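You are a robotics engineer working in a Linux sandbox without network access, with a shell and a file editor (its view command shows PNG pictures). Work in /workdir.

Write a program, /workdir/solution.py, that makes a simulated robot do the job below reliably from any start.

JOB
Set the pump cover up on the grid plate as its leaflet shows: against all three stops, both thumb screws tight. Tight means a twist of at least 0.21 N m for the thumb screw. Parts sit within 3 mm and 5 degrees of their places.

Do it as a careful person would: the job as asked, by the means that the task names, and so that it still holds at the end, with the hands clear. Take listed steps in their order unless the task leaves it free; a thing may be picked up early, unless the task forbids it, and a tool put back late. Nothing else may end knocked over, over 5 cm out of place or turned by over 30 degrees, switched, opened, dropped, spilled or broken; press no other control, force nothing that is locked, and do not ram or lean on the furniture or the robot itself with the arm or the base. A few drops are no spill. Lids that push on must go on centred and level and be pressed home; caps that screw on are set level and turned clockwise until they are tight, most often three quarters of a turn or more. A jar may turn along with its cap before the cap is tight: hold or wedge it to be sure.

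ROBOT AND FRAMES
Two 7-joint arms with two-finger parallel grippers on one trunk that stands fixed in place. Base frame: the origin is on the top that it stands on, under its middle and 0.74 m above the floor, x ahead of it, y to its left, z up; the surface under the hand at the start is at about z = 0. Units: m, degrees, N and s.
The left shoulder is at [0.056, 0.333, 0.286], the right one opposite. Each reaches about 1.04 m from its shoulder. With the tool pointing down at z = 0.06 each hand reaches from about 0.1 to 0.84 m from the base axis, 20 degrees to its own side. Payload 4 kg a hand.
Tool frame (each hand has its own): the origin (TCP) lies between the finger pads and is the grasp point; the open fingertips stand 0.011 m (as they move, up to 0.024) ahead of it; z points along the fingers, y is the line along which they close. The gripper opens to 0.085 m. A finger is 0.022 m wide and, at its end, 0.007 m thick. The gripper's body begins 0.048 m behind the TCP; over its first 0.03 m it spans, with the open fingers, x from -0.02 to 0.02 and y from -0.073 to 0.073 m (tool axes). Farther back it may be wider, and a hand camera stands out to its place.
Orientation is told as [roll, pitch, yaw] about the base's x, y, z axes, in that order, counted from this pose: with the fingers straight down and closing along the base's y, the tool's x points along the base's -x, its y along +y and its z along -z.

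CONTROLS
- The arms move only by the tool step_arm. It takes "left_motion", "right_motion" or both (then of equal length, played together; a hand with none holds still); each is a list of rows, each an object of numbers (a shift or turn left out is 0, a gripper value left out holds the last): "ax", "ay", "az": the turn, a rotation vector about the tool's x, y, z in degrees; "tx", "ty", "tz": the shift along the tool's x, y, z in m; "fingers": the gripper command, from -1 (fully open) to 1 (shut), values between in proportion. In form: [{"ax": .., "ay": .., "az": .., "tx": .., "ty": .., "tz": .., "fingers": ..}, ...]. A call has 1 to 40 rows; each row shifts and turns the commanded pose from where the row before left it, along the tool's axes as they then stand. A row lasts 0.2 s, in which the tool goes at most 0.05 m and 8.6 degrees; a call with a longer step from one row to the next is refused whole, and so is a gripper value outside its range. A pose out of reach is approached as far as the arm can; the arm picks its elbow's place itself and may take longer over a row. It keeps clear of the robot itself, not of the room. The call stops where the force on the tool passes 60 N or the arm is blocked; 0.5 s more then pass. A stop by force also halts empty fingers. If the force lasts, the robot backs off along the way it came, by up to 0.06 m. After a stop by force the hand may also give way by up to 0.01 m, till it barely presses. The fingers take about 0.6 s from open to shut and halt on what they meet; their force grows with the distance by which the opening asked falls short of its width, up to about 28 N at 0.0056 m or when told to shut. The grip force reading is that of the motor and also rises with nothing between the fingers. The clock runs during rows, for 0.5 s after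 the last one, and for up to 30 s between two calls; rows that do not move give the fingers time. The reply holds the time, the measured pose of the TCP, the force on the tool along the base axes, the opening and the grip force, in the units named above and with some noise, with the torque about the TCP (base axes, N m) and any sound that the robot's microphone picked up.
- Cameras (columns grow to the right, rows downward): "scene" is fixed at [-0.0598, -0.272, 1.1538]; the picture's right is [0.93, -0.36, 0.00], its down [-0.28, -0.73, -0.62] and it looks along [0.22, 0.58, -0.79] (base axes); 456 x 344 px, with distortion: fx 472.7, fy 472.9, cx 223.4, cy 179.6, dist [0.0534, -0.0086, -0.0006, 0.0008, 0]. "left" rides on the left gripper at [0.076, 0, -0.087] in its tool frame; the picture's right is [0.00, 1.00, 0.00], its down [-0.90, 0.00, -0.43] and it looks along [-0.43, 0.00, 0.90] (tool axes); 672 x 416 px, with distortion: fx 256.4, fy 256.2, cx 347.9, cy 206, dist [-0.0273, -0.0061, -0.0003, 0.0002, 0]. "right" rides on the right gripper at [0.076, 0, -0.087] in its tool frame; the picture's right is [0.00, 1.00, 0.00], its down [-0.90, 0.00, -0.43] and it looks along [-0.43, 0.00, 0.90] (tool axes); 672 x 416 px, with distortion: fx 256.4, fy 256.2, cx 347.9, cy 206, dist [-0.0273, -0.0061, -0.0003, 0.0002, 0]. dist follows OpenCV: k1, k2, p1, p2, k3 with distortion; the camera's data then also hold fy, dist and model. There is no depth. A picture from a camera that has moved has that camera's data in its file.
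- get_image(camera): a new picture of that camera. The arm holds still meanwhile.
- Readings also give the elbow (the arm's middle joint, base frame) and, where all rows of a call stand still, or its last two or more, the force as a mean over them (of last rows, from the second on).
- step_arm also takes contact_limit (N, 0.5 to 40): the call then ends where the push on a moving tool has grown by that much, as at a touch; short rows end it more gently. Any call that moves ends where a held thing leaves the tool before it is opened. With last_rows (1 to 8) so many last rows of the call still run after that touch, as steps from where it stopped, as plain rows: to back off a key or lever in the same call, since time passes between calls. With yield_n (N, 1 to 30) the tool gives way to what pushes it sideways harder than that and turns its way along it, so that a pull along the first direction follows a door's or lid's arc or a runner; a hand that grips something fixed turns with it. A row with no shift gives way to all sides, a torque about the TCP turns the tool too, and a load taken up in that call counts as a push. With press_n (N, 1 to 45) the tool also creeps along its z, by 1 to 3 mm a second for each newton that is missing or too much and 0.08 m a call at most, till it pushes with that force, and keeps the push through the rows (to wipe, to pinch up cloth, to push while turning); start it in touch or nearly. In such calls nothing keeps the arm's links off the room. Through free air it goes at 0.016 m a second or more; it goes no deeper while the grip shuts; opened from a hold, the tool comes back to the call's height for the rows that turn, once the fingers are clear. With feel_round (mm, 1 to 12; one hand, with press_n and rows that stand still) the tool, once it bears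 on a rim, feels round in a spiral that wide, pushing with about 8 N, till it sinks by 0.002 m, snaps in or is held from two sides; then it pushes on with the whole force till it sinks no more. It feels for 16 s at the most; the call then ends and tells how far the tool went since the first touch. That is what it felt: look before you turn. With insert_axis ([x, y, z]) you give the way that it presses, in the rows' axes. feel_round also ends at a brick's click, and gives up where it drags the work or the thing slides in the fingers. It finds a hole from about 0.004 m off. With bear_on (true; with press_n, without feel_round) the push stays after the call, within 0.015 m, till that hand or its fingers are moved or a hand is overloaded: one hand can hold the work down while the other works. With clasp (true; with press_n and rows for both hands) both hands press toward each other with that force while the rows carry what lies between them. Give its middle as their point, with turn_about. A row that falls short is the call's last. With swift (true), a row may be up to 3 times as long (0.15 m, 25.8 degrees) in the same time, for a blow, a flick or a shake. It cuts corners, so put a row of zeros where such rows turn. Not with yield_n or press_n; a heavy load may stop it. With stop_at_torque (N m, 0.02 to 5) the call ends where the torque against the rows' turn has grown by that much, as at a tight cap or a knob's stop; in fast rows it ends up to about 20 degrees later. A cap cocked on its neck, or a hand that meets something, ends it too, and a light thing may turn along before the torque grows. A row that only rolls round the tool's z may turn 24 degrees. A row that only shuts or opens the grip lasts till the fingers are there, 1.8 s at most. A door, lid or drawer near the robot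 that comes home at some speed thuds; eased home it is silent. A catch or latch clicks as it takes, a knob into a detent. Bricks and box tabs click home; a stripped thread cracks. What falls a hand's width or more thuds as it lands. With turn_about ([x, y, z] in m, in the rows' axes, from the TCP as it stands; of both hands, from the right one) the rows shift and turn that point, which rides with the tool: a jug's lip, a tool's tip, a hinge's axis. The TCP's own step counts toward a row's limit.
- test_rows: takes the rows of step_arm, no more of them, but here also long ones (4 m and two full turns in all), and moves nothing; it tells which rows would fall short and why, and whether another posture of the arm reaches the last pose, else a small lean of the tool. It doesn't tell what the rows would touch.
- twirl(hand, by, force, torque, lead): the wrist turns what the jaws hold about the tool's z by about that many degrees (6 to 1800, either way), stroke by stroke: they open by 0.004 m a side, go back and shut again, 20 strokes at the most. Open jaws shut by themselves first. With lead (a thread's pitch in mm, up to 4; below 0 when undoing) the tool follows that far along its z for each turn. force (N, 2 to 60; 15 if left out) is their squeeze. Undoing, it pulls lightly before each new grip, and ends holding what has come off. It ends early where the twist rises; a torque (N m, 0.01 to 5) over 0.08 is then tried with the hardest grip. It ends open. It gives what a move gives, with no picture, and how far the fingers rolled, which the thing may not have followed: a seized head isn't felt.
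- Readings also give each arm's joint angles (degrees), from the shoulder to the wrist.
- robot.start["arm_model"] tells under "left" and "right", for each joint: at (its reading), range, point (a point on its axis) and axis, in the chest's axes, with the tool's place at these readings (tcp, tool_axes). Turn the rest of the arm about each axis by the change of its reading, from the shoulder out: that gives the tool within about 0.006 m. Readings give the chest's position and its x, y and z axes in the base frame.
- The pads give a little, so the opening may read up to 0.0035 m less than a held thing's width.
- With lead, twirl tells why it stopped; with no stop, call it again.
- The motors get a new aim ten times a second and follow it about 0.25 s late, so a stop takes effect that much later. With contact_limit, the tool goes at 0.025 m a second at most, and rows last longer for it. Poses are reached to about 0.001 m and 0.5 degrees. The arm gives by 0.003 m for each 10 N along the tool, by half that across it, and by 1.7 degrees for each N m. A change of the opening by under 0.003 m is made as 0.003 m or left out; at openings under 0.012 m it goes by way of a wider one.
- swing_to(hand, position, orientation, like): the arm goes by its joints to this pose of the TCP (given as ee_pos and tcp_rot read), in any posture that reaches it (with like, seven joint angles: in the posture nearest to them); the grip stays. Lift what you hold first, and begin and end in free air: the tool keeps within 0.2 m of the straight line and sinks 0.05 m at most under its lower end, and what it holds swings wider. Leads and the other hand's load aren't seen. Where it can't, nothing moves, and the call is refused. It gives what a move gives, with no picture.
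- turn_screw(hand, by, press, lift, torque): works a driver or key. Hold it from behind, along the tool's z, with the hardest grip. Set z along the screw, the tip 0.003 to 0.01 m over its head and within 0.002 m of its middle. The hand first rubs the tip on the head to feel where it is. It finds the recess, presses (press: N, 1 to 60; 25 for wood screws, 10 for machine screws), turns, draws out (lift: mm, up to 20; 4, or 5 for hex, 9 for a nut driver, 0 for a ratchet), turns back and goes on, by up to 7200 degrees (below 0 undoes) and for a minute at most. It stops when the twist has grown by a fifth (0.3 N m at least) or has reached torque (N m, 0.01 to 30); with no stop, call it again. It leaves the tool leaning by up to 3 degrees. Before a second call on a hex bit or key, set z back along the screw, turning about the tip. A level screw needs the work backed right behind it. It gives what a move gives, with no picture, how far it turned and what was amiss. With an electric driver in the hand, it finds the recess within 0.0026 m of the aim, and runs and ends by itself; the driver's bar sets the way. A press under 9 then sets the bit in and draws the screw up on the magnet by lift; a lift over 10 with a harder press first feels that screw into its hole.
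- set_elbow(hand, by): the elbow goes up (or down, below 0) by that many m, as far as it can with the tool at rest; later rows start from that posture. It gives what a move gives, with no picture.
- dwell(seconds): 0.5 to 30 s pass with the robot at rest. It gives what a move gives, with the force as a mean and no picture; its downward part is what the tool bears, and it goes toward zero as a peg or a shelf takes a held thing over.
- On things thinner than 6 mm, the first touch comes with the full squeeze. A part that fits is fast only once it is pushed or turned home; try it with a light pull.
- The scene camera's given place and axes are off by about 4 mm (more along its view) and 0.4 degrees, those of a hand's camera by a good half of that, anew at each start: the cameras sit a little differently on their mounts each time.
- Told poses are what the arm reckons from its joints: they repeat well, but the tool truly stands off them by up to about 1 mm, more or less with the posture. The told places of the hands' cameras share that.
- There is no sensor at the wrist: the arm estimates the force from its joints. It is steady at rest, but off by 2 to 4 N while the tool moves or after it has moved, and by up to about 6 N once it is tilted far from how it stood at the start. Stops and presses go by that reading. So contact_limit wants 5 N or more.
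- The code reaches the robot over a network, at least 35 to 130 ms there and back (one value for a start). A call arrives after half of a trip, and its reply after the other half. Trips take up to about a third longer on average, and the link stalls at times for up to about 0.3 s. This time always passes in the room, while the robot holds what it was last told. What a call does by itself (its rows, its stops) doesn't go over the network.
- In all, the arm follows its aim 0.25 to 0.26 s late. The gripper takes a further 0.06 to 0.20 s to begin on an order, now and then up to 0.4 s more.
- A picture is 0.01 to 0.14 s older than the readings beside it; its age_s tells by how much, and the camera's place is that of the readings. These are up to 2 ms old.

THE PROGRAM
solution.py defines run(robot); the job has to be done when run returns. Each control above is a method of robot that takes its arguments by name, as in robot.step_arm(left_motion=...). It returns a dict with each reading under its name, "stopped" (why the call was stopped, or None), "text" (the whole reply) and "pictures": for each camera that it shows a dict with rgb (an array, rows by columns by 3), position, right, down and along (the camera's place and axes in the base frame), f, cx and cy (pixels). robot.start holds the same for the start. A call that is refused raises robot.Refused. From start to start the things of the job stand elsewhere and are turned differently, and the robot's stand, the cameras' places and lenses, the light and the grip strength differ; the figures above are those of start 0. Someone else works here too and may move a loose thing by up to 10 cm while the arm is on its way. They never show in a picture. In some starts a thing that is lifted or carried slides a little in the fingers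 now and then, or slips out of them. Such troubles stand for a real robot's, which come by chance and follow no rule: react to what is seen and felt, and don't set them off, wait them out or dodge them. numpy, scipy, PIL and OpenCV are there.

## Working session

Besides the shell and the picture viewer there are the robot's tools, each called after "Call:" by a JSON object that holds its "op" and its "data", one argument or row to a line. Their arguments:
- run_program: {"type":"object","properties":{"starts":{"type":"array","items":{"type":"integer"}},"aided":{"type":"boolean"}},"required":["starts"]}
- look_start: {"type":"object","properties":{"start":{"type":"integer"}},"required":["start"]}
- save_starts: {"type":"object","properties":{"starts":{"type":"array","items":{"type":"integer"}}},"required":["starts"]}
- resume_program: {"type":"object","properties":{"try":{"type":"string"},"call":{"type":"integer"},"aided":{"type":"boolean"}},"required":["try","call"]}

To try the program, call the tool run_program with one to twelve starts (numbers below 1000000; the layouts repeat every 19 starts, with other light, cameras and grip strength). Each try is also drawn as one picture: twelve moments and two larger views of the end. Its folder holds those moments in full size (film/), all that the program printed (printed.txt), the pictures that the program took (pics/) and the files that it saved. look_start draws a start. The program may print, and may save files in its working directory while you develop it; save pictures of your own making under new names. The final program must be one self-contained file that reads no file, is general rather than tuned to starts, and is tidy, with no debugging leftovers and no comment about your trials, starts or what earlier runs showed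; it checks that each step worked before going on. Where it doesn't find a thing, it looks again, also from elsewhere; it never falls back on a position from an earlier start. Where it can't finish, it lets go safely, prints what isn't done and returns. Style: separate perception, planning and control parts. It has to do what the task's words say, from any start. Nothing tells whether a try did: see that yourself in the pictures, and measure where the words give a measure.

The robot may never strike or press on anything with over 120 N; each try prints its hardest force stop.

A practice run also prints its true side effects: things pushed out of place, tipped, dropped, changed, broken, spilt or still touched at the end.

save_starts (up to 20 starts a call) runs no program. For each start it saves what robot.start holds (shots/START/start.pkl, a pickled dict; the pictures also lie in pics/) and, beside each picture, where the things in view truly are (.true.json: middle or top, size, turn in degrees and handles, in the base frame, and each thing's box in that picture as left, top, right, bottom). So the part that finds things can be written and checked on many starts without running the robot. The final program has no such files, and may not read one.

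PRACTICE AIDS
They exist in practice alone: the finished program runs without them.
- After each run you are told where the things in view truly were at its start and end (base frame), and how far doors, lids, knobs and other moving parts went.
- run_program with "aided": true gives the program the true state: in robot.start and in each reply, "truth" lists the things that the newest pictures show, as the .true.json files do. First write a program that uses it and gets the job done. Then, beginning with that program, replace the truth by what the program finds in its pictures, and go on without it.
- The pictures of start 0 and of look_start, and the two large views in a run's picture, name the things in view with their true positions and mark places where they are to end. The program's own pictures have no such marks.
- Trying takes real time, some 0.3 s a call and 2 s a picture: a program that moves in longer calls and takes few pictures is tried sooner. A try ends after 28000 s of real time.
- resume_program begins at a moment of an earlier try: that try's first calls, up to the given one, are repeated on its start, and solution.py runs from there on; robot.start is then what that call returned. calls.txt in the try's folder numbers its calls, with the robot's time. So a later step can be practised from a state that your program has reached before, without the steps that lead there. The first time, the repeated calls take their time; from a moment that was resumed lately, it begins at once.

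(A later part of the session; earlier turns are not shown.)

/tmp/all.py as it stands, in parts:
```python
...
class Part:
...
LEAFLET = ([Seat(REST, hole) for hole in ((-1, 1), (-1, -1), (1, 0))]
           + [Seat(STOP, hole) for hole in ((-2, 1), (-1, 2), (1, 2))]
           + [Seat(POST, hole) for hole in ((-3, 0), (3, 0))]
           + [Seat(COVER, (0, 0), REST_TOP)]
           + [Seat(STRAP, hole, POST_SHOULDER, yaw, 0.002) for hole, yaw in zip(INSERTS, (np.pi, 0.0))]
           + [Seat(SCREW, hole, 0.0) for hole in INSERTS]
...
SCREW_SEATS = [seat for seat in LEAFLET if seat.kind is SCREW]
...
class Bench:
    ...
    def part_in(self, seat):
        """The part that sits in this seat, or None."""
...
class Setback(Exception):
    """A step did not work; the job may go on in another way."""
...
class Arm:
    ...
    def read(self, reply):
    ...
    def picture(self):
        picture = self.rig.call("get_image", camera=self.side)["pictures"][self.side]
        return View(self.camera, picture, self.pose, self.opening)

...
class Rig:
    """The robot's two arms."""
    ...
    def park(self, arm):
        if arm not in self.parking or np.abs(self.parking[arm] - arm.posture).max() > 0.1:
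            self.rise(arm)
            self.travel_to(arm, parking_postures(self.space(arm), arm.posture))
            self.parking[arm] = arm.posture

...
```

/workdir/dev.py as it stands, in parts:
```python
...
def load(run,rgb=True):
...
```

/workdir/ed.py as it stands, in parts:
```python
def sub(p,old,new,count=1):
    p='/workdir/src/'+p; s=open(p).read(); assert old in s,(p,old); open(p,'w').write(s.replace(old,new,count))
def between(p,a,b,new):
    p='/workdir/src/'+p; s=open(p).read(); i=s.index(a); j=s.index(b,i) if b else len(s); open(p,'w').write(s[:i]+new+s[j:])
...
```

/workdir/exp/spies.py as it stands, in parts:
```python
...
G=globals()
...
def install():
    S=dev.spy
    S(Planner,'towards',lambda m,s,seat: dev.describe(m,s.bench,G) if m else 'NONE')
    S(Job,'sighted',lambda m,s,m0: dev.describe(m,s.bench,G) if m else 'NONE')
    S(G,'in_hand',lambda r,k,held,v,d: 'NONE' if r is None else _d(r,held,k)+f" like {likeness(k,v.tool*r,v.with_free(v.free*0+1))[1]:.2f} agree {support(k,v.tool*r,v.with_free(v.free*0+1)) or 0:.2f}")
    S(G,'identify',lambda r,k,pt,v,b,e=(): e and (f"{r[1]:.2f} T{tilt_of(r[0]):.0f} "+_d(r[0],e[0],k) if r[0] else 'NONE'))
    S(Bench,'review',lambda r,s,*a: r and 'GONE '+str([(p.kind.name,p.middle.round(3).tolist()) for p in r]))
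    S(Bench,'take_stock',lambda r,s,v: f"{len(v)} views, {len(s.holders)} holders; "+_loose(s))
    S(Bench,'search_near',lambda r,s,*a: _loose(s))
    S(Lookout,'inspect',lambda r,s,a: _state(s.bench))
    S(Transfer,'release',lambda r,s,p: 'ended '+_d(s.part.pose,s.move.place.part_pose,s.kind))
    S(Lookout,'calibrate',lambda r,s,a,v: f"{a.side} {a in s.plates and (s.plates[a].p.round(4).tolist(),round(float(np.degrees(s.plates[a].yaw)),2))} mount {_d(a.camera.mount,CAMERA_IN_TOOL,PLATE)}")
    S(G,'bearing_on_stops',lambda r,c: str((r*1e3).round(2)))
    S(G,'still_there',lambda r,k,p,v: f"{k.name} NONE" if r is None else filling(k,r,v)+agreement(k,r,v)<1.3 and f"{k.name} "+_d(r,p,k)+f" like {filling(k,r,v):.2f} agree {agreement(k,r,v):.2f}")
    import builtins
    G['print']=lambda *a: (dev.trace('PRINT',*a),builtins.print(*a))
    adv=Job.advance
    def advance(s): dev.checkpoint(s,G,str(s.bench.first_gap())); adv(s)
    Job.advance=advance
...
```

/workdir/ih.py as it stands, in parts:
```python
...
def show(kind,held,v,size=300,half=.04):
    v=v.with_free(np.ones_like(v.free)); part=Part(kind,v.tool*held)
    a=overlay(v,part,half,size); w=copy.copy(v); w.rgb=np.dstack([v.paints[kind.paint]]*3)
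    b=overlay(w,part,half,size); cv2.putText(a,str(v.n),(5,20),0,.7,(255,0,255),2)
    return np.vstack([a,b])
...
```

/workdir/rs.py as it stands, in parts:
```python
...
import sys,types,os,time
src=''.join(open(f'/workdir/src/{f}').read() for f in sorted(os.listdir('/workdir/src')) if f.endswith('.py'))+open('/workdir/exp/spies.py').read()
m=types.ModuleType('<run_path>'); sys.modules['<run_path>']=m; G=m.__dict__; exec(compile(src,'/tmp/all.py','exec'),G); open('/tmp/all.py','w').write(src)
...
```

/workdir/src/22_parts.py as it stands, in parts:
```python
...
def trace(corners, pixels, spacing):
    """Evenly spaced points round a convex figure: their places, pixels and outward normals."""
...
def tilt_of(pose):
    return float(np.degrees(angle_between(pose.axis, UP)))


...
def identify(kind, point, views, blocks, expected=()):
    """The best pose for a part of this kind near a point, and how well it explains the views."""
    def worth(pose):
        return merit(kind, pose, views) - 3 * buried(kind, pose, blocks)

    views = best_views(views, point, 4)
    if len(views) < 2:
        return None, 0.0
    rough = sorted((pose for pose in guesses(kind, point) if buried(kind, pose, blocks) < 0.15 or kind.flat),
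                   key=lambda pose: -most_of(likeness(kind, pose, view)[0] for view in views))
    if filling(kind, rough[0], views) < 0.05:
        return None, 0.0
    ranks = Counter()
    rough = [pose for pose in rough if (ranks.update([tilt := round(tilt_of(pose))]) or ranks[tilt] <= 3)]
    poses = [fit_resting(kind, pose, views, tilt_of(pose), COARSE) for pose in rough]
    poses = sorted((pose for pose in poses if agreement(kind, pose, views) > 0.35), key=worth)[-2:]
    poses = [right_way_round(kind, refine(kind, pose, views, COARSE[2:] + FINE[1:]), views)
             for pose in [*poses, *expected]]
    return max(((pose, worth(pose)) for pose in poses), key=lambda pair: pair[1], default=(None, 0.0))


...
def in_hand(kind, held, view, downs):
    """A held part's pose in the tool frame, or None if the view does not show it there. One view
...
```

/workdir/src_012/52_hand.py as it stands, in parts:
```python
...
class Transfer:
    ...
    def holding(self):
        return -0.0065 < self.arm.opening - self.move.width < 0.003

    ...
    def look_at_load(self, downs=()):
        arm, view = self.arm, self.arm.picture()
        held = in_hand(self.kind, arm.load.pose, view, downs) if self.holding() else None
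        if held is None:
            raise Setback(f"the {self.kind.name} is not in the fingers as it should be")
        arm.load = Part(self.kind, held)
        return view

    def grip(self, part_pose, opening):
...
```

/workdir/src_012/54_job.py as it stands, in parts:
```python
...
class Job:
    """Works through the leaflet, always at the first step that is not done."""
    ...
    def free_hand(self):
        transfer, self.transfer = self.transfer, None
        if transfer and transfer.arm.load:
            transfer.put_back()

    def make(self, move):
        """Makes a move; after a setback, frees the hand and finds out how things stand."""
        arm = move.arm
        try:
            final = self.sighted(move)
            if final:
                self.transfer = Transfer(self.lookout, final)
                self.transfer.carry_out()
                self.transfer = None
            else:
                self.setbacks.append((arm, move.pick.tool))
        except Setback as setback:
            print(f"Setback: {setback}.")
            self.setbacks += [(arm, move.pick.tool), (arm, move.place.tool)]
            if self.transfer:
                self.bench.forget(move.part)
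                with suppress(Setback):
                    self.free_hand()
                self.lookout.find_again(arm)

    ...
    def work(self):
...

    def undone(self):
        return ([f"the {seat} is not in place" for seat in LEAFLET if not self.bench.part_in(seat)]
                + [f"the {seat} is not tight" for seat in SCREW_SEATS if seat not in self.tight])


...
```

```bash
cd /workdir && cat src/38_moves.py src/32_room.py
```

```text
# ======================================================================================
# Planning: which part goes where, and in which hand
# ======================================================================================

@dataclass(frozen=True, eq=False)
class Stance:
    """How the hand stands at one end of a move."""
    part_pose: Pose
    tool: Pose
    posture: np.ndarray
    opening: float

    @property
    def stand_off(self):
        return self.tool.shifted(-STAND_OFF * self.tool.axis)


@dataclass(frozen=True, eq=False)
class Goal:
    """A pose to bring a part to: in a seat of the plate, or else on the bench."""
    pose: Pose
    seat: Seat = None


@dataclass(frozen=True, eq=False)
class Move:
    arm: object
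    part: Part
    goal: Goal
    width: float
    pick: Stance
    place: Stance
    cost: float


def cheapest(moves):
    return min((move for move in moves if move), key=lambda move: move.cost, default=None)


class Planner:
    """Plans moves for the bench as it is now. Each arm comes with its free space, and the
    setbacks are (arm, tool pose) pairs that did not work."""
    EASY = 8.5

    def __init__(self, bench, spaces, setbacks):
        self.bench, self.spaces, self.setbacks = bench, spaces, setbacks
        self.maps = {}

    def clearance(self, *without):
        if without not in self.maps:
            self.maps = {without: Clearance(self.bench.plate, self.bench.obstacles(without))}
        return self.maps[without]

    def reach(self, arm, p, R):
        """Postures from which the arm can come down to these tool poses: each with the index of its
        pose, and a cost."""
        space, chain = self.spaces[arm], arm.chain
        q, index = chain.postures(p, R, FEW_SWIVELS)
        cost = np.zeros(len(q))
        for back, lift, least in ((0, 0, .002), (STAND_OFF, 0, .002), (STAND_OFF, .07, .012), (0, TRAVEL_FLOOR + .02, .012)):
            q, reached = chain.solve(q, p[index] - back * R[index, :, 2] + lift * UP, R[index], rounds=5)
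            gaps = space.gaps(q)
            cost = cost + strain(chain, q) * 0.4 + 11 * np.maximum(0.035 - gaps, 0)
            good = reached & (chain.slack(q) > MIN_SLACK) & (gaps > least)
            q, index, cost = q[good], index[good], cost[good]
        for failed, tool in self.setbacks:
            if failed is arm:
                near = np.linalg.norm(p - tool.p, axis=-1) < 0.03
                cost += 1.5 * (near & ((R * tool.R).sum((1, 2)) > 2.85))[index]
        return q, index, cost

    def carry(self, arm, picks, places, costs):
        """The best way between two sets of tool poses, given a table of costs for their pairs: the
        whole cost, and at each end the index of the pose and the posture. None if there is no way."""
        (q0, index0, cost0), (q1, index1, cost1) = self.reach(arm, *picks), self.reach(arm, *places)
        cost0 = cost0 + 0.08 * travel(arm.posture, q0)
        total = costs[index0][:, index1] + cost0[:, None] + cost1 + 0.15 * travel(q0[:, None], q1)
        if not np.isfinite(total).any():
            return None
        a, b = np.unravel_index(np.argsort(total, axis=None)[:240:2], total.shape)
        total = total[a, b] + self.spaces[arm].detour(q0[a], q1[b])
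        a, b = a[total.argmin()], b[total.argmin()]
        return total.min(), (index0[a], q0[a]), (index1[b], q1[b])

    def transfer(self, part, goals, without=None, limit=np.inf):
        """The cheapest move that takes a part straight to one of these goals, or None."""
        clearance = self.clearance(*(without or [part]))
        starts = [(pose, None) for pose in spins_of(part.kind, part.pose)]
        ends = [(pose, goal) for goal in goals for pose in spins_of(part.kind, goal.pose)]
        families = []
        for holds in holds_of(part.kind):
            picks, places = self.handy(holds, starts, 0.6), self.handy(holds, ends, 0.2)
            if picks and places:
                least = holds.costs.min() + sum(min(way[2] for way in ways) for ways in (picks, places))
                families.append((least, holds, picks, places))
        best = None
        for least, *family in sorted(families, key=lambda family: family[0]):
            if least + 1.5 < (best.cost if best else limit):
                best = cheapest([best, self.best_of(part, clearance, *family)])
        return best

    @staticmethod
    def handy(holds, poses, most_roll):
        """Of these (pose, goal) pairs, those that keep the hand upright enough, each with a cost."""
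        ways = []
        for pose, goal in poses:
            R = pose.R @ holds.R
            tilt, roll = angle_between(R[:, 2], -UP), abs(R[2, 1])
            if tilt < STEEPEST and roll < most_roll:
                ways.append((pose, goal, 1.1 * tilt + 2 * roll))
        return ways

    def best_of(self, part, clearance, holds, *both):
        """The cheapest move with one family of holds and these ways to pick and to place."""
        places, costs, both = holds.places, holds.costs, list(both)
        for exact in (False, True):
            tables = []
            for end, ways in enumerate(both):
                table = np.array([clearance.cost(holds.width, pose.R @ holds.R, pose(places), exact) + cost
                                  for pose, _, cost in ways])
                useful = np.isfinite(table).any(1)
                if not useful.any():
                    return None
                both[end] = list(itertools.compress(ways, useful))
                tables.append(table[useful])
            if not exact:
                worth = [costs + tables[0].min(0) + tables[1].min(0)]
                worth += [worth[0] - table.min(0).clip(0, 9) + table.clip(0, 9).mean(0) for table in tables]
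                keep = np.unique(np.argsort(worth, axis=1)[:, :6])
                places, costs = places[keep], costs[keep]
        costs = costs + tables[0][:, None] + tables[1]
        tools = [(np.array([pose(places[i]) for (pose, *_), i in zip(ways, table.argmin(1))]),
                  np.array([pose.R @ holds.R for pose, *_ in ways])) for ways, table in zip(both, tables)]
        moves = []
        for arm in self.spaces:
            way = self.carry(arm, *tools, costs.min(-1))
            if way:
                cost, (i, q0), (j, q1) = way
                hold, stances = Pose(places[costs[i, j].argmin()], holds.R), []
                for (pose, *_), q in ((both[0][i], q0), (both[1][j], q1)):
                    stances.append(Stance(pose, pose * hold, q, clearance.opening(holds.width, pose * hold)))
                moves.append(Move(arm, part, both[1][j][1], holds.width, *stances, cost))
        return cheapest(moves)

    def upright_over(self, point, yaws):
        """The best arm, tool pose and posture for working straight down at a point."""
        R = np.array([tool_turn(yaw) for yaw in yaws])
        options = [(cost + 0.08 * travel(arm.posture, q), arm, Pose(point, R[i]), q) for arm in self.spaces
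                   for q, i, cost in zip(*self.reach(arm, np.tile(point, (len(R), 1)), R))]
        if not options:
            raise Setback("neither arm reaches there")
        return min(options, key=lambda option: option[0])[1:]

    def spare_holes(self, part):
        """Goals in the free holes along the plate's front."""
        if part.kind.flat:
            return []
        depth = -PLATE_TOP if part.kind is SCREW else -PEG_LENGTH
        goals = [self.goal_of(Seat(part.kind, hole, depth)) for hole in SPARE_HOLES]
        return [goal for goal in goals if not self.in_the_way(Part(part.kind, goal.pose), 0.012)][:3]

    def spare_spots(self, part, shun=()):
        """Goals on the roomiest free spots of the bench, where the part lies on its side or face."""
        plate, kind = self.bench.plate, part.kind
        spots = plate(flat_grid(np.arange(-0.28, 0.27, 0.01), np.arange(-0.3, 0.15, 0.01), 0.001 - PLATE_TOP))
        spots = spots.reshape(-1, 3)
        room = self.clearance(part).beside(spots)
        posts = [MAST_BALLS[0], *(arm.chain.base for arm in self.spaces), *shun]
        room = np.min([room] + [np.linalg.norm((spots - post[:3])[:, :2], axis=1) - 0.08 for post in posts], 0)
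        worth = np.where(room > np.linalg.norm(kind.corners - kind.middle, axis=1).max() + 0.005,
                         room - 0.08 * np.linalg.norm(spots - part.middle, axis=1), -1)
        goals = []
        while worth.max() > -1 and len(goals) < 36:
            spot = spots[worth.argmax()]
            worth[np.linalg.norm(spots - spot, axis=1) < 0.07] = -1
            for yaw in np.radians(range(0, 360, 30)):
                pose = centred(kind, spot, turn_about(2, yaw) @ turn_about(1, 0 if kind.flat else np.radians(kind.lying)))
                goals.append(Goal(pose.shifted(-pose(kind.corners)[:, 2].min() * UP)))
        return goals

    def goal_of(self, seat):
        return Goal(self.bench.plate * seat.pose, seat)

    def in_the_way(self, part, gap):
        """The movable parts that lie over this one."""
        return [other for other in self.bench.movable() if other is not part and part.lies_under(other, gap)]

    def set_aside(self, part, shun):
        """A move that takes a part, or first what lies on it, to somewhere far from these points."""
        for _ in range(3):
            part = max([part, *self.in_the_way(part, -0.0015)], key=lambda other: other.middle[2])
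        holes = [goal for goal in self.spare_holes(part)
                 if all(np.linalg.norm(goal.pose.p - point) > 0.06 for point in shun)]
        return ((part.kind is not SCREW and holes and self.transfer(part, holes))
                or self.transfer(part, self.spare_spots(part, shun) + holes))

    def by_way_of(self, part, stations, goals):
        """A move to a station from which the part can go on to one of the goals, at the cost of both."""
        best = None
        for _ in range(4):
            move = self.transfer(part, stations) if stations else None
            if move is None or (best and best.cost < move.cost + 3):
                break
            onward = self.transfer(Part(part.kind, move.goal.pose), goals, without=[part])
            best = cheapest([best, onward and replace(move, cost=move.cost + onward.cost - 3)])
            stations = [goal for goal in stations if np.linalg.norm(goal.pose.p - move.goal.pose.p) > 0.025]
        return best

    def making_room(self, part, goals):
        """A move that takes away a neighbour which keeps the hand from the part or from its goal."""
        ends = [part.middle, goals[0].pose.p]

        def distance(other):
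            return min(np.linalg.norm(other.middle - end) for end in ends)

        near = sorted((other for other in self.bench.loose() if other is not part and distance(other) < 0.12),
                      key=distance)
        for crowd in [[other] for other in near[:3]] + [near] * (len(near) > 1):
            onward = self.transfer(part, goals, without=[part, *crowd])
            for other in crowd if onward else []:
                move = self.set_aside(other, ends)
                if move:
                    return replace(move, cost=move.cost + onward.cost - 3)
        return None

    def towards(self, seat):
        """The next move on the way to filling a seat, or None."""
        goal = self.goal_of(seat)
        if seat is COVER_SEAT and self.bench.cover_on_rests():
            return self.transfer(self.bench.cover_on_rests(), [goal])
        parts = [part for part in self.bench.loose() if part.kind is seat.kind]
        blockers = self.in_the_way(Part(seat.kind, goal.pose), 0.022 if seat.kind in (COVER, SCREW) else 0.003)
        if any(blocker not in parts for blocker in blockers) or len(blockers) > 1:
            return cheapest(self.set_aside(blocker, [goal.pose.p]) for blocker in blockers)
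        parts = blockers or parts
        free = [part for part in parts if not self.in_the_way(part, -0.0015)]
        if not free:
            return cheapest(self.set_aside(other, [part.middle, goal.pose.p])
                            for part in parts for other in self.in_the_way(part, -0.0015))
        best = None
        for part in sorted(free, key=lambda part: tilt_of(part.pose)):
            best = cheapest([best, self.transfer(part, [goal], limit=best.cost if best else np.inf)])
        for part in free:
            holes = self.spare_holes(part)
            for plan in (lambda: self.by_way_of(part, holes, [goal]),
                         lambda: self.making_room(part, [goal, *holes]),
                         lambda: self.by_way_of(part, self.spare_spots(part), [goal, *holes])):
                if best is None or best.cost > self.EASY:
                    best = cheapest([best, plan()])
        return best

# ======================================================================================
# Planning: free space and paths
# ======================================================================================

TRAVEL_FLOOR = 0.11
# The robot sets its elbow a little differently from a plan, so the arm keeps farther off the walls there.
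ELBOW_PLAY = 0.02 * ramp(np.abs(ARM_BALLS[:, 0] + ARM_BALLS[:, 1] - 3), 1.5, 0)


class FreeSpace:
    """Where one arm, with its load, is clear of the room and of the rest of the robot."""

    def __init__(self, chain, plate, other_chain, other_posture, fingers):
        self.chain, self.plate, self.fingers = chain, plate, fingers
        centres, radii = body_balls(other_chain, other_posture[None], finger_balls(FULL_OPENING))
        self.fixed = np.concatenate(
            [MAST_BALLS, column_balls(other_chain), np.column_stack([centres[0], radii])])
        self.column = column_balls(chain)

    def gaps(self, q, floor=0.0):
        """The least gap in each posture, with the hand kept above the floor height."""
        centres, radii = body_balls(self.chain, q, self.fingers)
        arm = len(ARM_BALLS)
        undersides = centres[..., 2] - radii
        folded = (np.linalg.norm(centres[:, arm - 2:, None] - centres[:, None, :6], axis=-1)
                  - radii[arm - 2:, None] - radii[:6])
        gaps = [ball_gaps(centres[:, 1:], radii[1:], self.fixed),
                ball_gaps(centres[:, 6:], radii[6:], self.column),
                folded.min((1, 2)), undersides[:, :arm - 1].min(1) - 0.06]
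        if floor:
            gaps.append(undersides[:, arm - 1:].min(1) - floor + 0.02)
        if self.plate is not None:
            radii[:arm] += ELBOW_PLAY
            gaps.append((wall_gaps(self.plate, centres[:, 1:]) - radii[1:]).min(1))
        return np.min(gaps, 0)

    def floor_lift(self, q):
        """How far the hand has to rise from each posture to be at travelling height."""
        centres, radii = body_balls(self.chain, q, self.fingers)
        return TRAVEL_FLOOR + 0.003 - (centres[..., 2] - radii)[:, len(ARM_BALLS) - 1:].min(1)

    def detour(self, starts, ends):
        """A cost for straight moves of the joints that take the tool far off its way, or that are not clear."""
        q = starts + np.linspace(0, 1, 7)[:, None, None] * (ends - starts)
        blocked = self.gaps(q[1:-1].reshape(-1, 7)).reshape(5, -1).min(0) < 0.01
        return 8 * np.maximum(straying(self.chain.forward(q)[0][..., -1, :]) - 0.04, 0) + 2.5 * blocked

    def path(self, start, goal):
        """Postures that lead from start to goal by clear straight moves of the joints, or None.
        Routes branch out from both ends until two of them meet."""
        ends = np.array([start, goal])
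        tightest = self.gaps(ends, TRAVEL_FLOOR) - 0.004

        def clear(q):
            least = (tightest + 0.03 * np.abs(q[:, None] - ends).max(-1)).min(1)
            return self.gaps(q, TRAVEL_FLOOR) > np.minimum(least, 0.015)

        if headway(clear, ends[:1], ends[1:])[0] == 1:
            return [goal]
        chance = np.random.default_rng(0)
        low, high = (self.chain.limits + [0.1, -0.1]).T
        trees = [[start]], [[goal]]
        for spread in (0.15, 0.3, 0.5, 0.8) + (1.2, 0.6, 2.0) * 6:
            vias = start + chance.uniform(0, 1, (120, 1)) * (goal - start)
            vias = np.clip(vias + chance.normal(0, spread, vias.shape), low, high)
            vias = vias[(self.gaps(vias, TRAVEL_FLOOR) > 0.02) & (straightness(vias) == 0)]
            if len(vias):
                heads, tails = (branch_out(clear, tree, vias) for tree in trees)
                routes = [head + tail[-2::-1] for head, tail in zip(heads, tails) if head and tail]
                if routes:
                    return cut_short(clear, min(routes, key=self.length), chance)
        return None

    def length(self, route):
        """The cost of a route, for the joints and for the tool."""
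        q = np.concatenate([np.linspace(a, b, 6) for a, b in zip(route, route[1:])])
        return travel(*route) + 4 * straying(self.chain.forward(q)[0][:, -1])


def headway(clear, starts, ends):
    """Which share of each straight move from a start to its end is clear."""
    starts, ends = np.broadcast_arrays(starts, ends)
    count = 2 + int(np.abs(ends - starts).max() / 0.06)
    passed = np.zeros(len(starts), int)
    for first in range(0, count, 8):
        alive = np.flatnonzero(passed == first)
        if len(alive):
            shares = np.arange(first + 1, min(first + 8, count) + 1)[:, None] / count
            q = starts[alive, None] + shares * (ends - starts)[alive, None]
            passed[alive] += np.logical_and.accumulate(clear(q.reshape(-1, 7)).reshape(len(alive), -1), 1).sum(1)
    return passed / count


def branch_out(clear, tree, vias):
    """Adds routes that lead towards the vias, and returns for each via the route to it, or None."""
    tips = np.array([route[-1] for route in tree])
    nearest = travel(vias[:, None], tips).argmin(1)
    arrivals = []
    for i, via, share in zip(nearest, vias, headway(clear, tips[nearest], vias)):
        tip = via if share == 1 else tips[i] + 0.7 * share * (via - tips[i])
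        if share > 0.05 and straightness(tip) == 0:
            tree.append(tree[i] + [tip])
        arrivals.append(tree[-1] if share == 1 else None)
    return arrivals


def cut_short(clear, route, chance):
    """The corners of a route after its start, once those that are needless have been left out
    and the others drawn in as far as they go."""
    for _ in range(4):
        corners, at = route[:1], 0
        while at < len(route) - 1:
            shares = headway(clear, route[at][None], np.array(route[at + 1:]))
            at += 1 + np.flatnonzero(shares == 1).max(initial=0)
            corners.append(route[at])
        route = corners
        for i in range(1, len(route) - 1):
            before, corner, after = route[i - 1:i + 2]
            options = corner + chance.uniform(0, 1, (40, 7)) ** 2 * ((before + after) / 2 - corner)
            passable = headway(clear, before[None], options) + headway(clear, options, after[None]) == 2
            options = options[passable & (straightness(options) == 0)]
            route[i] = min([corner, *options], key=lambda option: travel(before, option, after))
    return route[1:]


def travel(*postures):
    """The cost of going through these postures: mostly the turn of the busiest joint."""
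    steps = [np.abs(b - a) for a, b in zip(postures, postures[1:])]
    return sum(step.max(-1) + 0.15 * step.sum(-1) for step in steps)


def straightness(q):
    """Above zero where the elbow or the wrist is nearly straight: the robot may not find such a posture."""
    return np.maximum(0.55 - np.abs(q[..., 5]), 0) + np.maximum(0.4 - q[..., 3], 0)


def halfway(start, end):
    options = start + np.array([.5, .4, .6, .3, .7, .2, .8])[:, None] * (end - start)
    return options[straightness(options).argmin()]


def straying(track):
    """How far the points of a track get from the straight way between its ends."""
    way = track[-1] - track[0]
    shares = ((track - track[0]) * way).sum(-1, keepdims=True) / ((way * way).sum(-1, keepdims=True) + 1e-9)
    return np.linalg.norm(track - track[0] - np.clip(shares, 0, 1) * way, axis=-1).max(0)


def swings(chain, start, end):
    """A straight move of the joints, cut into pieces in which the tool strays little."""
    track = chain.forward(np.linspace(start, end, 15))[0][:, -1]
    if straying(track) < 0.14 and track[:, 2].min() > min(track[0, 2], track[-1, 2]) - 0.035:
        return [end]
    middle = halfway(start, end)
    return swings(chain, start, middle) + swings(chain, middle, end)
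```

```bash
cd /workdir && cat > /tmp/e1.py <<'EOF'
from ed import *
sub('22_parts.py','''    ranks = Counter()
    rough = [pose for pose in rough if (ranks.update([tilt := round(tilt_of(pose))]) or ranks[tilt] <= 3)]
''','''    tilts = [round(tilt_of(pose)) for pose in rough]
    rough = [pose for i, pose in enumerate(rough) if tilts[:i].count(tilts[i]) < 3]
''')
sub('52_hand.py','''        arm, view = self.arm, self.arm.picture()
        held = in_hand(self.kind, arm.load.pose, view, downs) if self.holding() else None
        if held is None:
            raise Setback(f"the {self.kind.name} is not in the fingers as it should be")
        arm.load = Part(self.kind, held)
        return view
''','''        """Measures how the part sits in the fingers. One that is only laid aside need not show."""
        arm, view = self.arm, self.arm.picture()
        if not self.holding():
            raise Setback(f"the fingers do not hold the {self.kind.name}")
        held = in_hand(self.kind, arm.load.pose, view, downs)
        if held:
            arm.load = Part(self.kind, held)
        elif self.move.goal.seat:
            raise Setback(f"the {self.kind.name} is not in the fingers as it should be")
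        return view
''')
sub('54_job.py','''        except Setback as setback:
            print(f"Setback: {setback}.")
            self.setbacks +=''','''        except (Setback, ValueError) as setback:
            print(f"Setback: {setback}.")
            self.setbacks +=''')
sub('54_job.py','''            except Setback as setback:
                print(f"Setback: {setback}.")
            if self.finished:''','''            except (Setback, ValueError) as setback:
                print(f"Setback: {setback}.")
            if self.finished:''')
between('54_job.py','    def undone(self):',None,'''    def report(self):
        """Prints what is left to do."""
        empty = [str(seat) for seat in LEAFLET if not self.bench.part_in(seat)]
        loose = [str(seat) for seat in SCREW_SEATS if seat not in self.tight]
        for heading, seats in (("Not in place", empty), ("Not tight", loose)):
            if seats:
                print(f"{heading}: {', '.join(seats)}.")


def run(robot):
    rig, job = Rig(robot), None
    try:
        job = Job(rig)
        job.work()
        print("The pump cover is set up.")
    except Exception as failure:
        print(f"The pump cover is not set up: {failure}.")
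        if job:
            job.report()
    with suppress(Setback):
        if job:
            job.free_hand()
    for arm in rig.arms:
        with suppress(Setback):
            rig.park(arm)
''')
s=open('dev.py').read()
s=s.replace('''        if isinstance(o,dict) and (name in('twirl\'''','''        if isinstance(o,dict) and name!='start' and ('leant' in o.get('text','') or 'thud' in o.get('text','') or 'crack' in o.get('text','')):
            import re; trace('NOTE',s.n,[x for x in re.split(r'[.\\n]\\s',o['text']) if 'leant' in x or 'thud' in x or 'crack' in x])
        if isinstance(o,dict) and (name in('twirl\'''')
open('dev.py','w').write(s)
s=open('exp/spies.py').read()
s=s.replace('''    G['print']=lambda *a: (dev.trace('PRINT',*a),builtins.print(*a))''','''    import traceback
    def _print(*a):
        dev.trace('PRINT',*a); builtins.print(*a)
        e=sys.exc_info()[1]
        if e is not None and not isinstance(e,(Setback,Failure)): dev.trace('CRASH',traceback.format_exc())
    G['print']=_print''')
open('exp/spies.py','w').write(s)
EOF
python /tmp/e1.py 2>&1 || (PYTHONPATH=. python /tmp/e1.py); grep -n "NOTE" dev.py; cat rs.py; cat t3.py; ls runs/012_start2/ck
```

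```text
68:            import re; trace('NOTE',s.n,[x for x in re.split(r'[.\n]\s',o['text']) if 'leant' in x or 'thud' in x or 'crack' in x])
# restore checkpoints offline, with the current code
import sys,types,os,time
src=''.join(open(f'/workdir/src/{f}').read() for f in sorted(os.listdir('/workdir/src')) if f.endswith('.py'))+open('/workdir/exp/spies.py').read()
m=types.ModuleType('<run_path>'); sys.modules['<run_path>']=m; G=m.__dict__; exec(compile(src,'/tmp/all.py','exec'),G); open('/tmp/all.py','w').write(src)
globals().update({k:v for k,v in G.items() if not k.startswith('__') and k!='run'})
np.set_printoptions(precision=4,suppress=True,linewidth=170)
_L={}
def log(run):
    if run not in _L: _L[run]=dev.load('/workdir/runs/'+run)
    return _L[run]
def first_call(run):
    import re
    return int(re.search(r'#(\d+) ',open(f'/workdir/runs/{run}/trace.txt').read()).group(1))
def calls(run): 
    L=[l for l in log(run)[1:] if isinstance(l[2],dict)]; n=first_call(run)
    return {n+i:l for i,l in enumerate(L)}
def job_at(run,n): return dev.restore(f'/workdir/runs/{run}/ck/{n}.gz',G,None)
def views(run,job,*ns):
    V={}
    for a in job.rig.arms: a.read(log(run)[0][2])
    for n,(name,kw,o) in calls(run).items():
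        if n>max(ns): break
        for a in job.rig.arms: a.read(o)
        if n in ns and name=='get_image':
            a=job.rig.arms[kw['camera']=='right']; v=View(a.camera,o['pictures'][a.side],a.pose,a.opening); v.arm=a; v.n=n; v.truth=o.get('truth'); V[n]=v
    return list(V.values())
def tile(ims,n,f='/workdir/v/a.png'):
    h=max(i.shape[0] for i in ims);w=max(i.shape[1] for i in ims)
    ims=[cv2.copyMakeBorder(i,0,h-i.shape[0],0,w-i.shape[1],0) for i in ims]
    ims=ims+[ims[0]*0]*(-len(ims)%n)
    cv2.imwrite(f,np.vstack([np.hstack(ims[i:i+n]) for i in range(0,len(ims),n)]))
def overlay(v,parts,centre=None,half=0.05,size=300,paint=None):
    centre=parts[0].middle if centre is None else centre
    c=v.pixels(centre);h=half*v.scale(centre);k=size/2/h
    M=np.array([[k,0,size/2-k*c[0]],[0,k,size/2-k*c[1]]])
    im=cv2.warpAffine(v.rgb[:,:,::-1] if paint is None else np.dstack([v.paints[paint]]*3),M,(size,size),flags=cv2.INTER_CUBIC)
    for part in parts:
        for p in outline(part.kind,part.pose,v.facing(part,parts),True).pixels: cv2.circle(im,tuple(int(round(x*8)) for x in M@[*p,1]),5,(255,0,255),-1,cv2.LINE_AA,3)
    cv2.putText(im,str(getattr(v,'n','')),(5,20),0,.6,(255,0,255),2)
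    return im
# offline planning test from a checkpoint: python t3.py RUN CK
from rs import *
def simulate(job,quiet=False):
    b=job.bench; rig=job.rig; rig.parking={}
    for a in rig.arms:
        q=parking_postures(rig.space(a),a.posture)[0]; a.posture=q; rig.parking[a]=q
    print('park',[np.degrees(a.posture).round() for a in rig.arms])
    for seat in LEAFLET:
        for k in range(5):
            if b.part_in(seat): break
            t=time.process_time(); m=job.planner().towards(seat)
            if m is None:
                print('  NO MOVE',seat,f'{time.process_time()-t:.1f}s',[(b.plate.inverse()(p.middle).round(3),round(tilt_of(p.pose))) for p in b.loose() if p.kind is seat.kind])
                for p in b.loose():
                    if p.kind is seat.kind: p.pose=b.plate*seat.pose; break
                break
            o=rig.other(m.arm); o.posture=rig.parking[o]
            sp=job.rig.work_space(m.arm); P=sp.path(m.pick.posture,m.place.posture)
            st=-1
            if P:
                R=[m.pick.posture,*P]; st=straying(m.arm.chain.forward(np.concatenate([np.linspace(a,c,15) for a,c in zip(R,R[1:])]))[0][:,-1])
            if not quiet or m.cost>6.5 or m.goal.seat is not seat or not 0<st<.08: print('  ',dev.describe(m,b,G),f'{time.process_time()-t:.1f}s legs {len(P or [])} stray {st:.2f} dq {np.degrees(np.abs(m.pick.posture-m.place.posture).max()):.0f}')
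            m.part.pose=m.place.part_pose; m.arm.posture=m.place.posture
if __name__=='__main__':
    for r in sys.argv[1:]:
        run,ck=r.split('/'); print(r); simulate(job_at(run,int(ck)))
123.gz
160.gz
188.gz
216.gz
44.gz
68.gz
92.gz
```

Call:
{"op": "run_program", "data": {
  "starts": [0,2,4,5,6,7],
  "aided": true
}}

```text
start 0: the program ran to its end; ended at 1234 s after 554 calls; force stops 0; side effects: none; picture: runs/013_start0/film.png
truly, at the start (base frame, m): blue rest middle [0.146, 0.619, 0.017], turned 109.0 degrees; blue rest middle [0.469, 0.574, 0.017], turned -12.0 degrees; blue rest middle [0.399, 0.786, 0.017], turned 136.0 degrees; red stop middle [0.214, 0.66, 0.026], turned -32.0 degrees; red stop middle [0.26, 0.763, 0.008], turned 176.0 degrees; red stop middle [0.392, 0.614, 0.026], turned -149.0 degrees; cast pump cover middle [0.456, 0.456, 0.017], turned -57.0 degrees; green heel post middle [0.436, 0.172, 0.026], turned -46.0 degrees; target tower middle [0.238, 0.337, 0.041], turned -54.0 degrees; clamp strap middle [0.362, 0.334, 0.006], turned -16.0 degrees; green heel post middle [0.488, 0.193, 0.026], turned 88.0 degrees; target tower middle [0.219, 0.409, 0.041], turned -22.0 degrees; clamp strap middle [0.476, 0.654, 0.006], turned -103.0 degrees; thumb screw middle [0.31, 0.261, 0.039], turned -101.0 degrees; thumb screw middle [0.299, 0.206, 0.039], turned -101.0 degrees; lamp ring middle [0.478, 0.095, 0.006], turned -90.0 degrees
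truly, at the end (base frame, m): red stop middle [0.374, 0.5, 0.029], turned -77.0 degrees; red stop middle [0.373, 0.44, 0.029], turned -41.0 degrees; red stop middle [0.343, 0.53, 0.029], turned -164.0 degrees; cast pump cover middle [0.319, 0.471, 0.053], turned -90.0 degrees; green heel post middle [0.313, 0.38, 0.029], turned -31.0 degrees; target tower middle [0.373, 0.38, 0.044], turned 87.0 degrees; clamp strap middle [0.313, 0.406, 0.05], turned -90.0 degrees; green heel post middle [0.313, 0.56, 0.029], turned -147.0 degrees; target tower middle [0.373, 0.56, 0.044], turned -30.0 degrees; clamp strap middle [0.313, 0.534, 0.05], turned 90.0 degrees; thumb screw middle [0.313, 0.53, 0.045], turned -103.0 degrees; thumb screw middle [0.313, 0.41, 0.045], turned -139.0 degrees
Setback: the left hand was stopped: stopped in row 3 (left hand): the held thing left the tool; the commanded pose is now the measured one.
Setback: the left hand was stopped: stopped in row 1 (left hand): the held thing left the tool; the commanded pose is now the measured one.
The pump cover is set up.

start 2: the program ran to its end; ended at 1327 s after 578 calls; force stops 0; side effects: none; picture: runs/013_start2/film.png
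truly, at the start (base frame, m): blue rest middle [0.299, 0.755, 0.017], turned 143.0 degrees; blue rest middle [0.578, 0.691, 0.017], turned -109.0 degrees; blue rest middle [0.361, 0.741, 0.017], turned 50.0 degrees; red stop middle [0.169, 0.594, 0.008], turned 167.0 degrees; red stop middle [0.415, 0.766, 0.026], turned -36.0 degrees; red stop middle [0.429, 0.581, 0.026], turned 152.0 degrees; cast pump cover middle [0.467, 0.413, 0.017], turned -84.0 degrees; green heel post middle [0.162, 0.207, 0.026], turned -40.0 degrees; target tower middle [0.407, 0.271, 0.041], turned -175.0 degrees; clamp strap middle [0.475, 0.674, 0.006], turned 7.0 degrees; green heel post middle [0.184, 0.435, 0.026], turned 166.0 degrees; target tower middle [0.483, 0.324, 0.041], turned 104.0 degrees; clamp strap middle [0.498, 0.245, 0.006], turned 54.0 degrees; thumb screw middle [0.307, 0.31, 0.02], turned 171.0 degrees; thumb screw middle [0.293, 0.149, 0.039], turned -82.0 degrees; lamp ring middle [0.478, 0.045, 0.006], turned -90.0 degrees
truly, at the end (base frame, m): red stop middle [0.373, 0.39, 0.029], turned -130.0 degrees; red stop middle [0.373, 0.45, 0.029], turned 24.0 degrees; red stop middle [0.343, 0.481, 0.029], turned 168.0 degrees; cast pump cover middle [0.319, 0.421, 0.053], turned -90.0 degrees; green heel post middle [0.313, 0.331, 0.029], turned -100.0 degrees; target tower middle [0.373, 0.33, 0.044], turned -150.0 degrees; clamp strap middle [0.314, 0.484, 0.05], turned 90.0 degrees; green heel post middle [0.313, 0.51, 0.029], turned -118.0 degrees; target tower middle [0.373, 0.51, 0.044], turned 150.0 degrees; clamp strap middle [0.312, 0.357, 0.05], turned -90.0 degrees; thumb screw middle [0.313, 0.36, 0.045], turned 59.0 degrees; thumb screw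 middle [0.313, 0.48, 0.045], turned -45.0 degrees
The pump cover is set up.

start 4: the program ran to its end; ended at 1245 s after 567 calls; force stops 0; side effects: none; picture: runs/013_start4/film.png
truly, at the start (base frame, m): blue rest middle [0.166, 0.12, 0.017], turned 129.0 degrees; blue rest middle [0.423, 0.378, 0.017], turned -6.0 degrees; blue rest middle [0.25, 0.192, 0.017], turned 116.0 degrees; red stop middle [0.136, 0.256, 0.026], turned 23.0 degrees; red stop middle [0.125, 0.209, 0.026], turned -167.0 degrees; red stop middle [0.429, 0.196, 0.026], turned -64.0 degrees; cast pump cover middle [0.467, -0.013, 0.017], turned 78.0 degrees; green heel post middle [0.343, 0.16, 0.029], turned -91.0 degrees; target tower middle [0.221, -0.045, 0.041], turned 44.0 degrees; clamp strap middle [0.489, 0.256, 0.006], turned 59.0 degrees; green heel post middle [0.109, -0.104, 0.026], turned -125.0 degrees; target tower middle [0.153, -0.038, 0.041], turned 68.0 degrees; clamp strap middle [0.117, -0.069, 0.006], turned 134.0 degrees; thumb screw middle [0.326, -0.061, 0.01], turned 100.0 degrees; thumb screw middle [0.345, -0.199, 0.039], turned -98.0 degrees; rest and stop holder middle [0.323, 0.29, 0.01], turned -90.0 degrees
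truly, at the end (base frame, m): red stop middle [0.373, 0.04, 0.029], turned -52.0 degrees; red stop middle [0.373, 0.1, 0.029], turned 119.0 degrees; red stop middle [0.343, 0.131, 0.029], turned -79.0 degrees; cast pump cover middle [0.319, 0.072, 0.053], turned -90.0 degrees; target tower middle [0.373, -0.02, 0.044], turned 30.0 degrees; clamp strap middle [0.314, 0.133, 0.05], turned 91.0 degrees; green heel post middle [0.313, -0.02, 0.029], turned -125.0 degrees; target tower middle [0.373, 0.16, 0.044], turned 90.0 degrees; clamp strap middle [0.313, 0.006, 0.05], turned -90.0 degrees; thumb screw middle [0.313, 0.01, 0.045], turned 30.0 degrees; thumb screw middle [0.313, 0.13, 0.045], turned -76.0 degrees
The pump cover is set up.

start 5: the program ran to its end; ended at 1542 s after 765 calls; force stops 3, the hardest at 60 N; side effects: none; picture: runs/013_start5/film.png
truly, at the start (base frame, m): blue rest middle [0.488, 0.201, 0.017], turned 10.0 degrees; blue rest middle [0.334, 0.409, 0.017], turned 58.0 degrees; blue rest middle [0.206, 0.236, 0.017], turned 6.0 degrees; red stop middle [0.111, 0.142, 0.026], turned 127.0 degrees; red stop middle [0.219, 0.376, 0.026], turned 155.0 degrees; red stop middle [0.364, 0.211, 0.026], turned 157.0 degrees; cast pump cover middle [0.473, 0.064, 0.017], turned -88.0 degrees; green heel post middle [0.484, -0.133, 0.026], turned -51.0 degrees; target tower middle [0.402, -0.255, 0.041], turned -115.0 degrees; clamp strap middle [0.446, 0.248, 0.006], turned -82.0 degrees; green heel post middle [0.162, -0.25, 0.026], turned 175.0 degrees; target tower middle [0.47, -0.049, 0.041], turned -19.0 degrees; clamp strap middle [0.156, 0.081, 0.006], turned -147.0 degrees; thumb screw middle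 [0.298, -0.066, 0.01], turned 130.0 degrees; thumb screw middle [0.146, -0.147, 0.01], turned -167.0 degrees; rest and stop holder middle [0.323, 0.29, 0.01], turned -90.0 degrees
truly, at the end (base frame, m): blue rest middle [0.283, 0.1, 0.019], turned -11.0 degrees; red stop middle [0.343, 0.13, 0.029], turned 112.0 degrees; red stop middle [0.373, 0.04, 0.029], turned 139.0 degrees; red stop middle [0.373, 0.1, 0.029], turned 143.0 degrees; cast pump cover middle [0.319, 0.071, 0.053], turned -90.0 degrees; green heel post middle [0.313, 0.16, 0.029], turned -7.0 degrees; target tower middle [0.402, -0.255, 0.041], turned -115.0 degrees; clamp strap middle [0.313, 0.006, 0.05], turned -89.0 degrees; green heel post middle [0.313, -0.02, 0.029], turned -170.0 degrees; target tower middle [0.47, -0.049, 0.041], turned -19.0 degrees; clamp strap middle [0.313, 0.133, 0.05], turned 90.0 degrees; thumb screw middle [0.313, 0.13, 0.045], turned -137.0 degrees; thumb screw middle [0.313, 0.01, 0.047], turned 86.0 degrees
Setback: the right hand was stopped: stopped in row 4 (right hand): the held thing left the tool; the commanded pose is now the measured one.
Setback: the left hand was stopped: stopped in row 4 (left hand): the held thing left the tool; the commanded pose is now the measured one.
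Setback: the right hand was stopped: stopped in row 4 (right hand): the held thing left the tool; the commanded pose is now the measured one.
Setback: the right hand was stopped: stopped in row 4 (right hand): the force on the tool passed its limit at 60 N (the readings are from after the stop); the commanded pose is now the measured one.
Setback: the left hand was stopped: stopped in row 4 (left hand): the held thing left the tool; the commanded pose is now the measured one.
Setback: the left hand was stopped: stopped in row 4 (left hand): the held thing left the tool; the commanded pose is now the measured one.
Setback: the left hand was stopped: stopped in row 4 (left hand): the held thing left the tool; the commanded pose is now the measured one.
Setback: the left hand was stopped: stopped in row 4 (left hand): the held thing left the tool; the commanded pose is now the measured one.
Setback: the left hand was stopped: stopped in row 4 (left hand): the held thing left the tool; the commanded pose is now the measured one.
Setback: the left hand was stopped: stopped in row 4 (left hand): the force on the tool passed its limit at 60 N (the readings are from after the stop); the commanded pose is now the measured one.
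Setback: the left hand was stopped: stopped in row 4 (left hand): the held thing left the tool; the commanded pose is now the measured one.
Setback: the right hand was stopped: stopped in row 4 (right hand): the held thing left the tool; the commanded pose is now the measured one.
Setback: the right hand was stopped: stopped in row 4 (right hand): the held thing left the tool; the commanded pose is now the measured one.
The pump cover is not set up: no way was found to bring the strap at hole (2, 0) into place.
Not in place: strap at hole (2, 0), tower at hole (-3, 2), tower at hole (3, 2).
Not tight: thumb screw at hole (2, 0).

start 6: the program ran to its end; ended at 2169 s after 882 calls; force stops 0; side effects: none; picture: runs/013_start6/film.png
truly, at the start (base frame, m): blue rest middle [0.472, 0.658, 0.017], turned -54.0 degrees; blue rest middle [0.343, 0.758, 0.017], turned 31.0 degrees; blue rest middle [0.446, 0.501, 0.017], turned -144.0 degrees; red stop middle [0.101, 0.621, 0.026], turned 153.0 degrees; red stop middle [0.451, 0.551, 0.008], turned 169.0 degrees; cast pump cover middle [0.479, 0.364, 0.017], turned -89.0 degrees; green heel post middle [0.414, 0.304, 0.009], turned -131.0 degrees; target tower middle [0.23, 0.188, 0.041], turned 56.0 degrees; clamp strap middle [0.45, 0.46, 0.006], turned 177.0 degrees; green heel post middle [0.449, 0.229, 0.009], turned -133.0 degrees; target tower middle [0.202, 0.133, 0.041], turned 37.0 degrees; clamp strap middle [0.48, 0.171, 0.006], turned 48.0 degrees; thumb screw middle [0.291, 0.275, 0.01], turned 110.0 degrees; thumb screw middle [0.336, 0.17, 0.039], turned -91.0 degrees; camera lens middle [0.323, 0.015, 0.021], turned -90.0 degrees; camera lens middle [0.323, 0.077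, 0.021], turned -90.0 degrees
truly, at the end (base frame, m): blue rest middle [0.283, 0.45, 0.019], turned 22.0 degrees; red stop middle [0.374, 0.45, 0.029], turned 108.0 degrees; red stop middle [0.343, 0.481, 0.029], turned 146.0 degrees; red stop middle [0.373, 0.39, 0.029], turned -116.0 degrees; cast pump cover middle [0.319, 0.422, 0.053], turned -91.0 degrees; green heel post middle [0.313, 0.51, 0.029], turned 162.0 degrees; target tower middle [0.373, 0.33, 0.044], turned 90.0 degrees; clamp strap middle [0.314, 0.484, 0.05], turned 92.0 degrees; green heel post middle [0.313, 0.33, 0.029], turned 42.0 degrees; target tower middle [0.373, 0.51, 0.044], turned 150.0 degrees; clamp strap middle [0.312, 0.356, 0.05], turned -89.0 degrees; thumb screw middle [0.313, 0.36, 0.045], turned -95.0 degrees; thumb screw middle [0.313, 0.48, 0.045], turned -64.0 degrees
Setback: the fingers do not hold the rest.
The pump cover is set up.

start 7: the program ran to its end; ended at 1198 s after 505 calls; force stops 0; side effects: none; picture: runs/013_start7/film.png
truly, at the start (base frame, m): blue rest middle [0.277, 0.69, 0.017], turned -179.0 degrees; blue rest middle [0.13, 0.458, 0.017], turned -164.0 degrees; blue rest middle [0.116, 0.681, 0.017], turned -111.0 degrees; red stop middle [0.163, 0.578, 0.026], turned 118.0 degrees; red stop middle [0.376, 0.672, 0.026], turned 46.0 degrees; red stop middle [0.456, 0.529, 0.026], turned 56.0 degrees; cast pump cover middle [0.478, 0.4, 0.017], turned -88.0 degrees; green heel post middle [0.26, 0.067, 0.026], turned 111.0 degrees; target tower middle [0.218, 0.161, 0.041], turned 178.0 degrees; clamp strap middle [0.495, 0.667, 0.006], turned -35.0 degrees; green heel post middle [0.431, 0.158, 0.026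], turned 122.0 degrees; target tower middle [0.238, 0.245, 0.041], turned -155.0 degrees; clamp strap middle [0.478, 0.216, 0.006], turned -154.0 degrees; thumb screw middle [0.35, 0.252, 0.019], turned -22.0 degrees; thumb screw middle [0.323, 0.122, 0.039], turned -90.0 degrees; camera lens middle [0.323, 0.027, 0.021], turned -90.0 degrees
truly, at the end (base frame, m): red stop middle [0.373, 0.4, 0.029], turned 42.0 degrees; red stop middle [0.373, 0.34, 0.029], turned 15.0 degrees; red stop middle [0.343, 0.43, 0.029], turned 41.0 degrees; cast pump cover middle [0.319, 0.371, 0.053], turned -90.0 degrees; target tower middle [0.373, 0.46, 0.044], turned -90.0 degrees; clamp strap middle [0.314, 0.306, 0.05], turned -90.0 degrees; green heel post middle [0.313, 0.46, 0.029], turned -118.0 degrees; target tower middle [0.373, 0.28, 0.044], turned 150.0 degrees; clamp strap middle [0.314, 0.433, 0.05], turned 91.0 degrees; thumb screw middle [0.313, 0.31, 0.045], turned -133.0 degrees; thumb screw middle [0.313, 0.43, 0.045], turned -52.0 degrees
The pump cover is set up.
```

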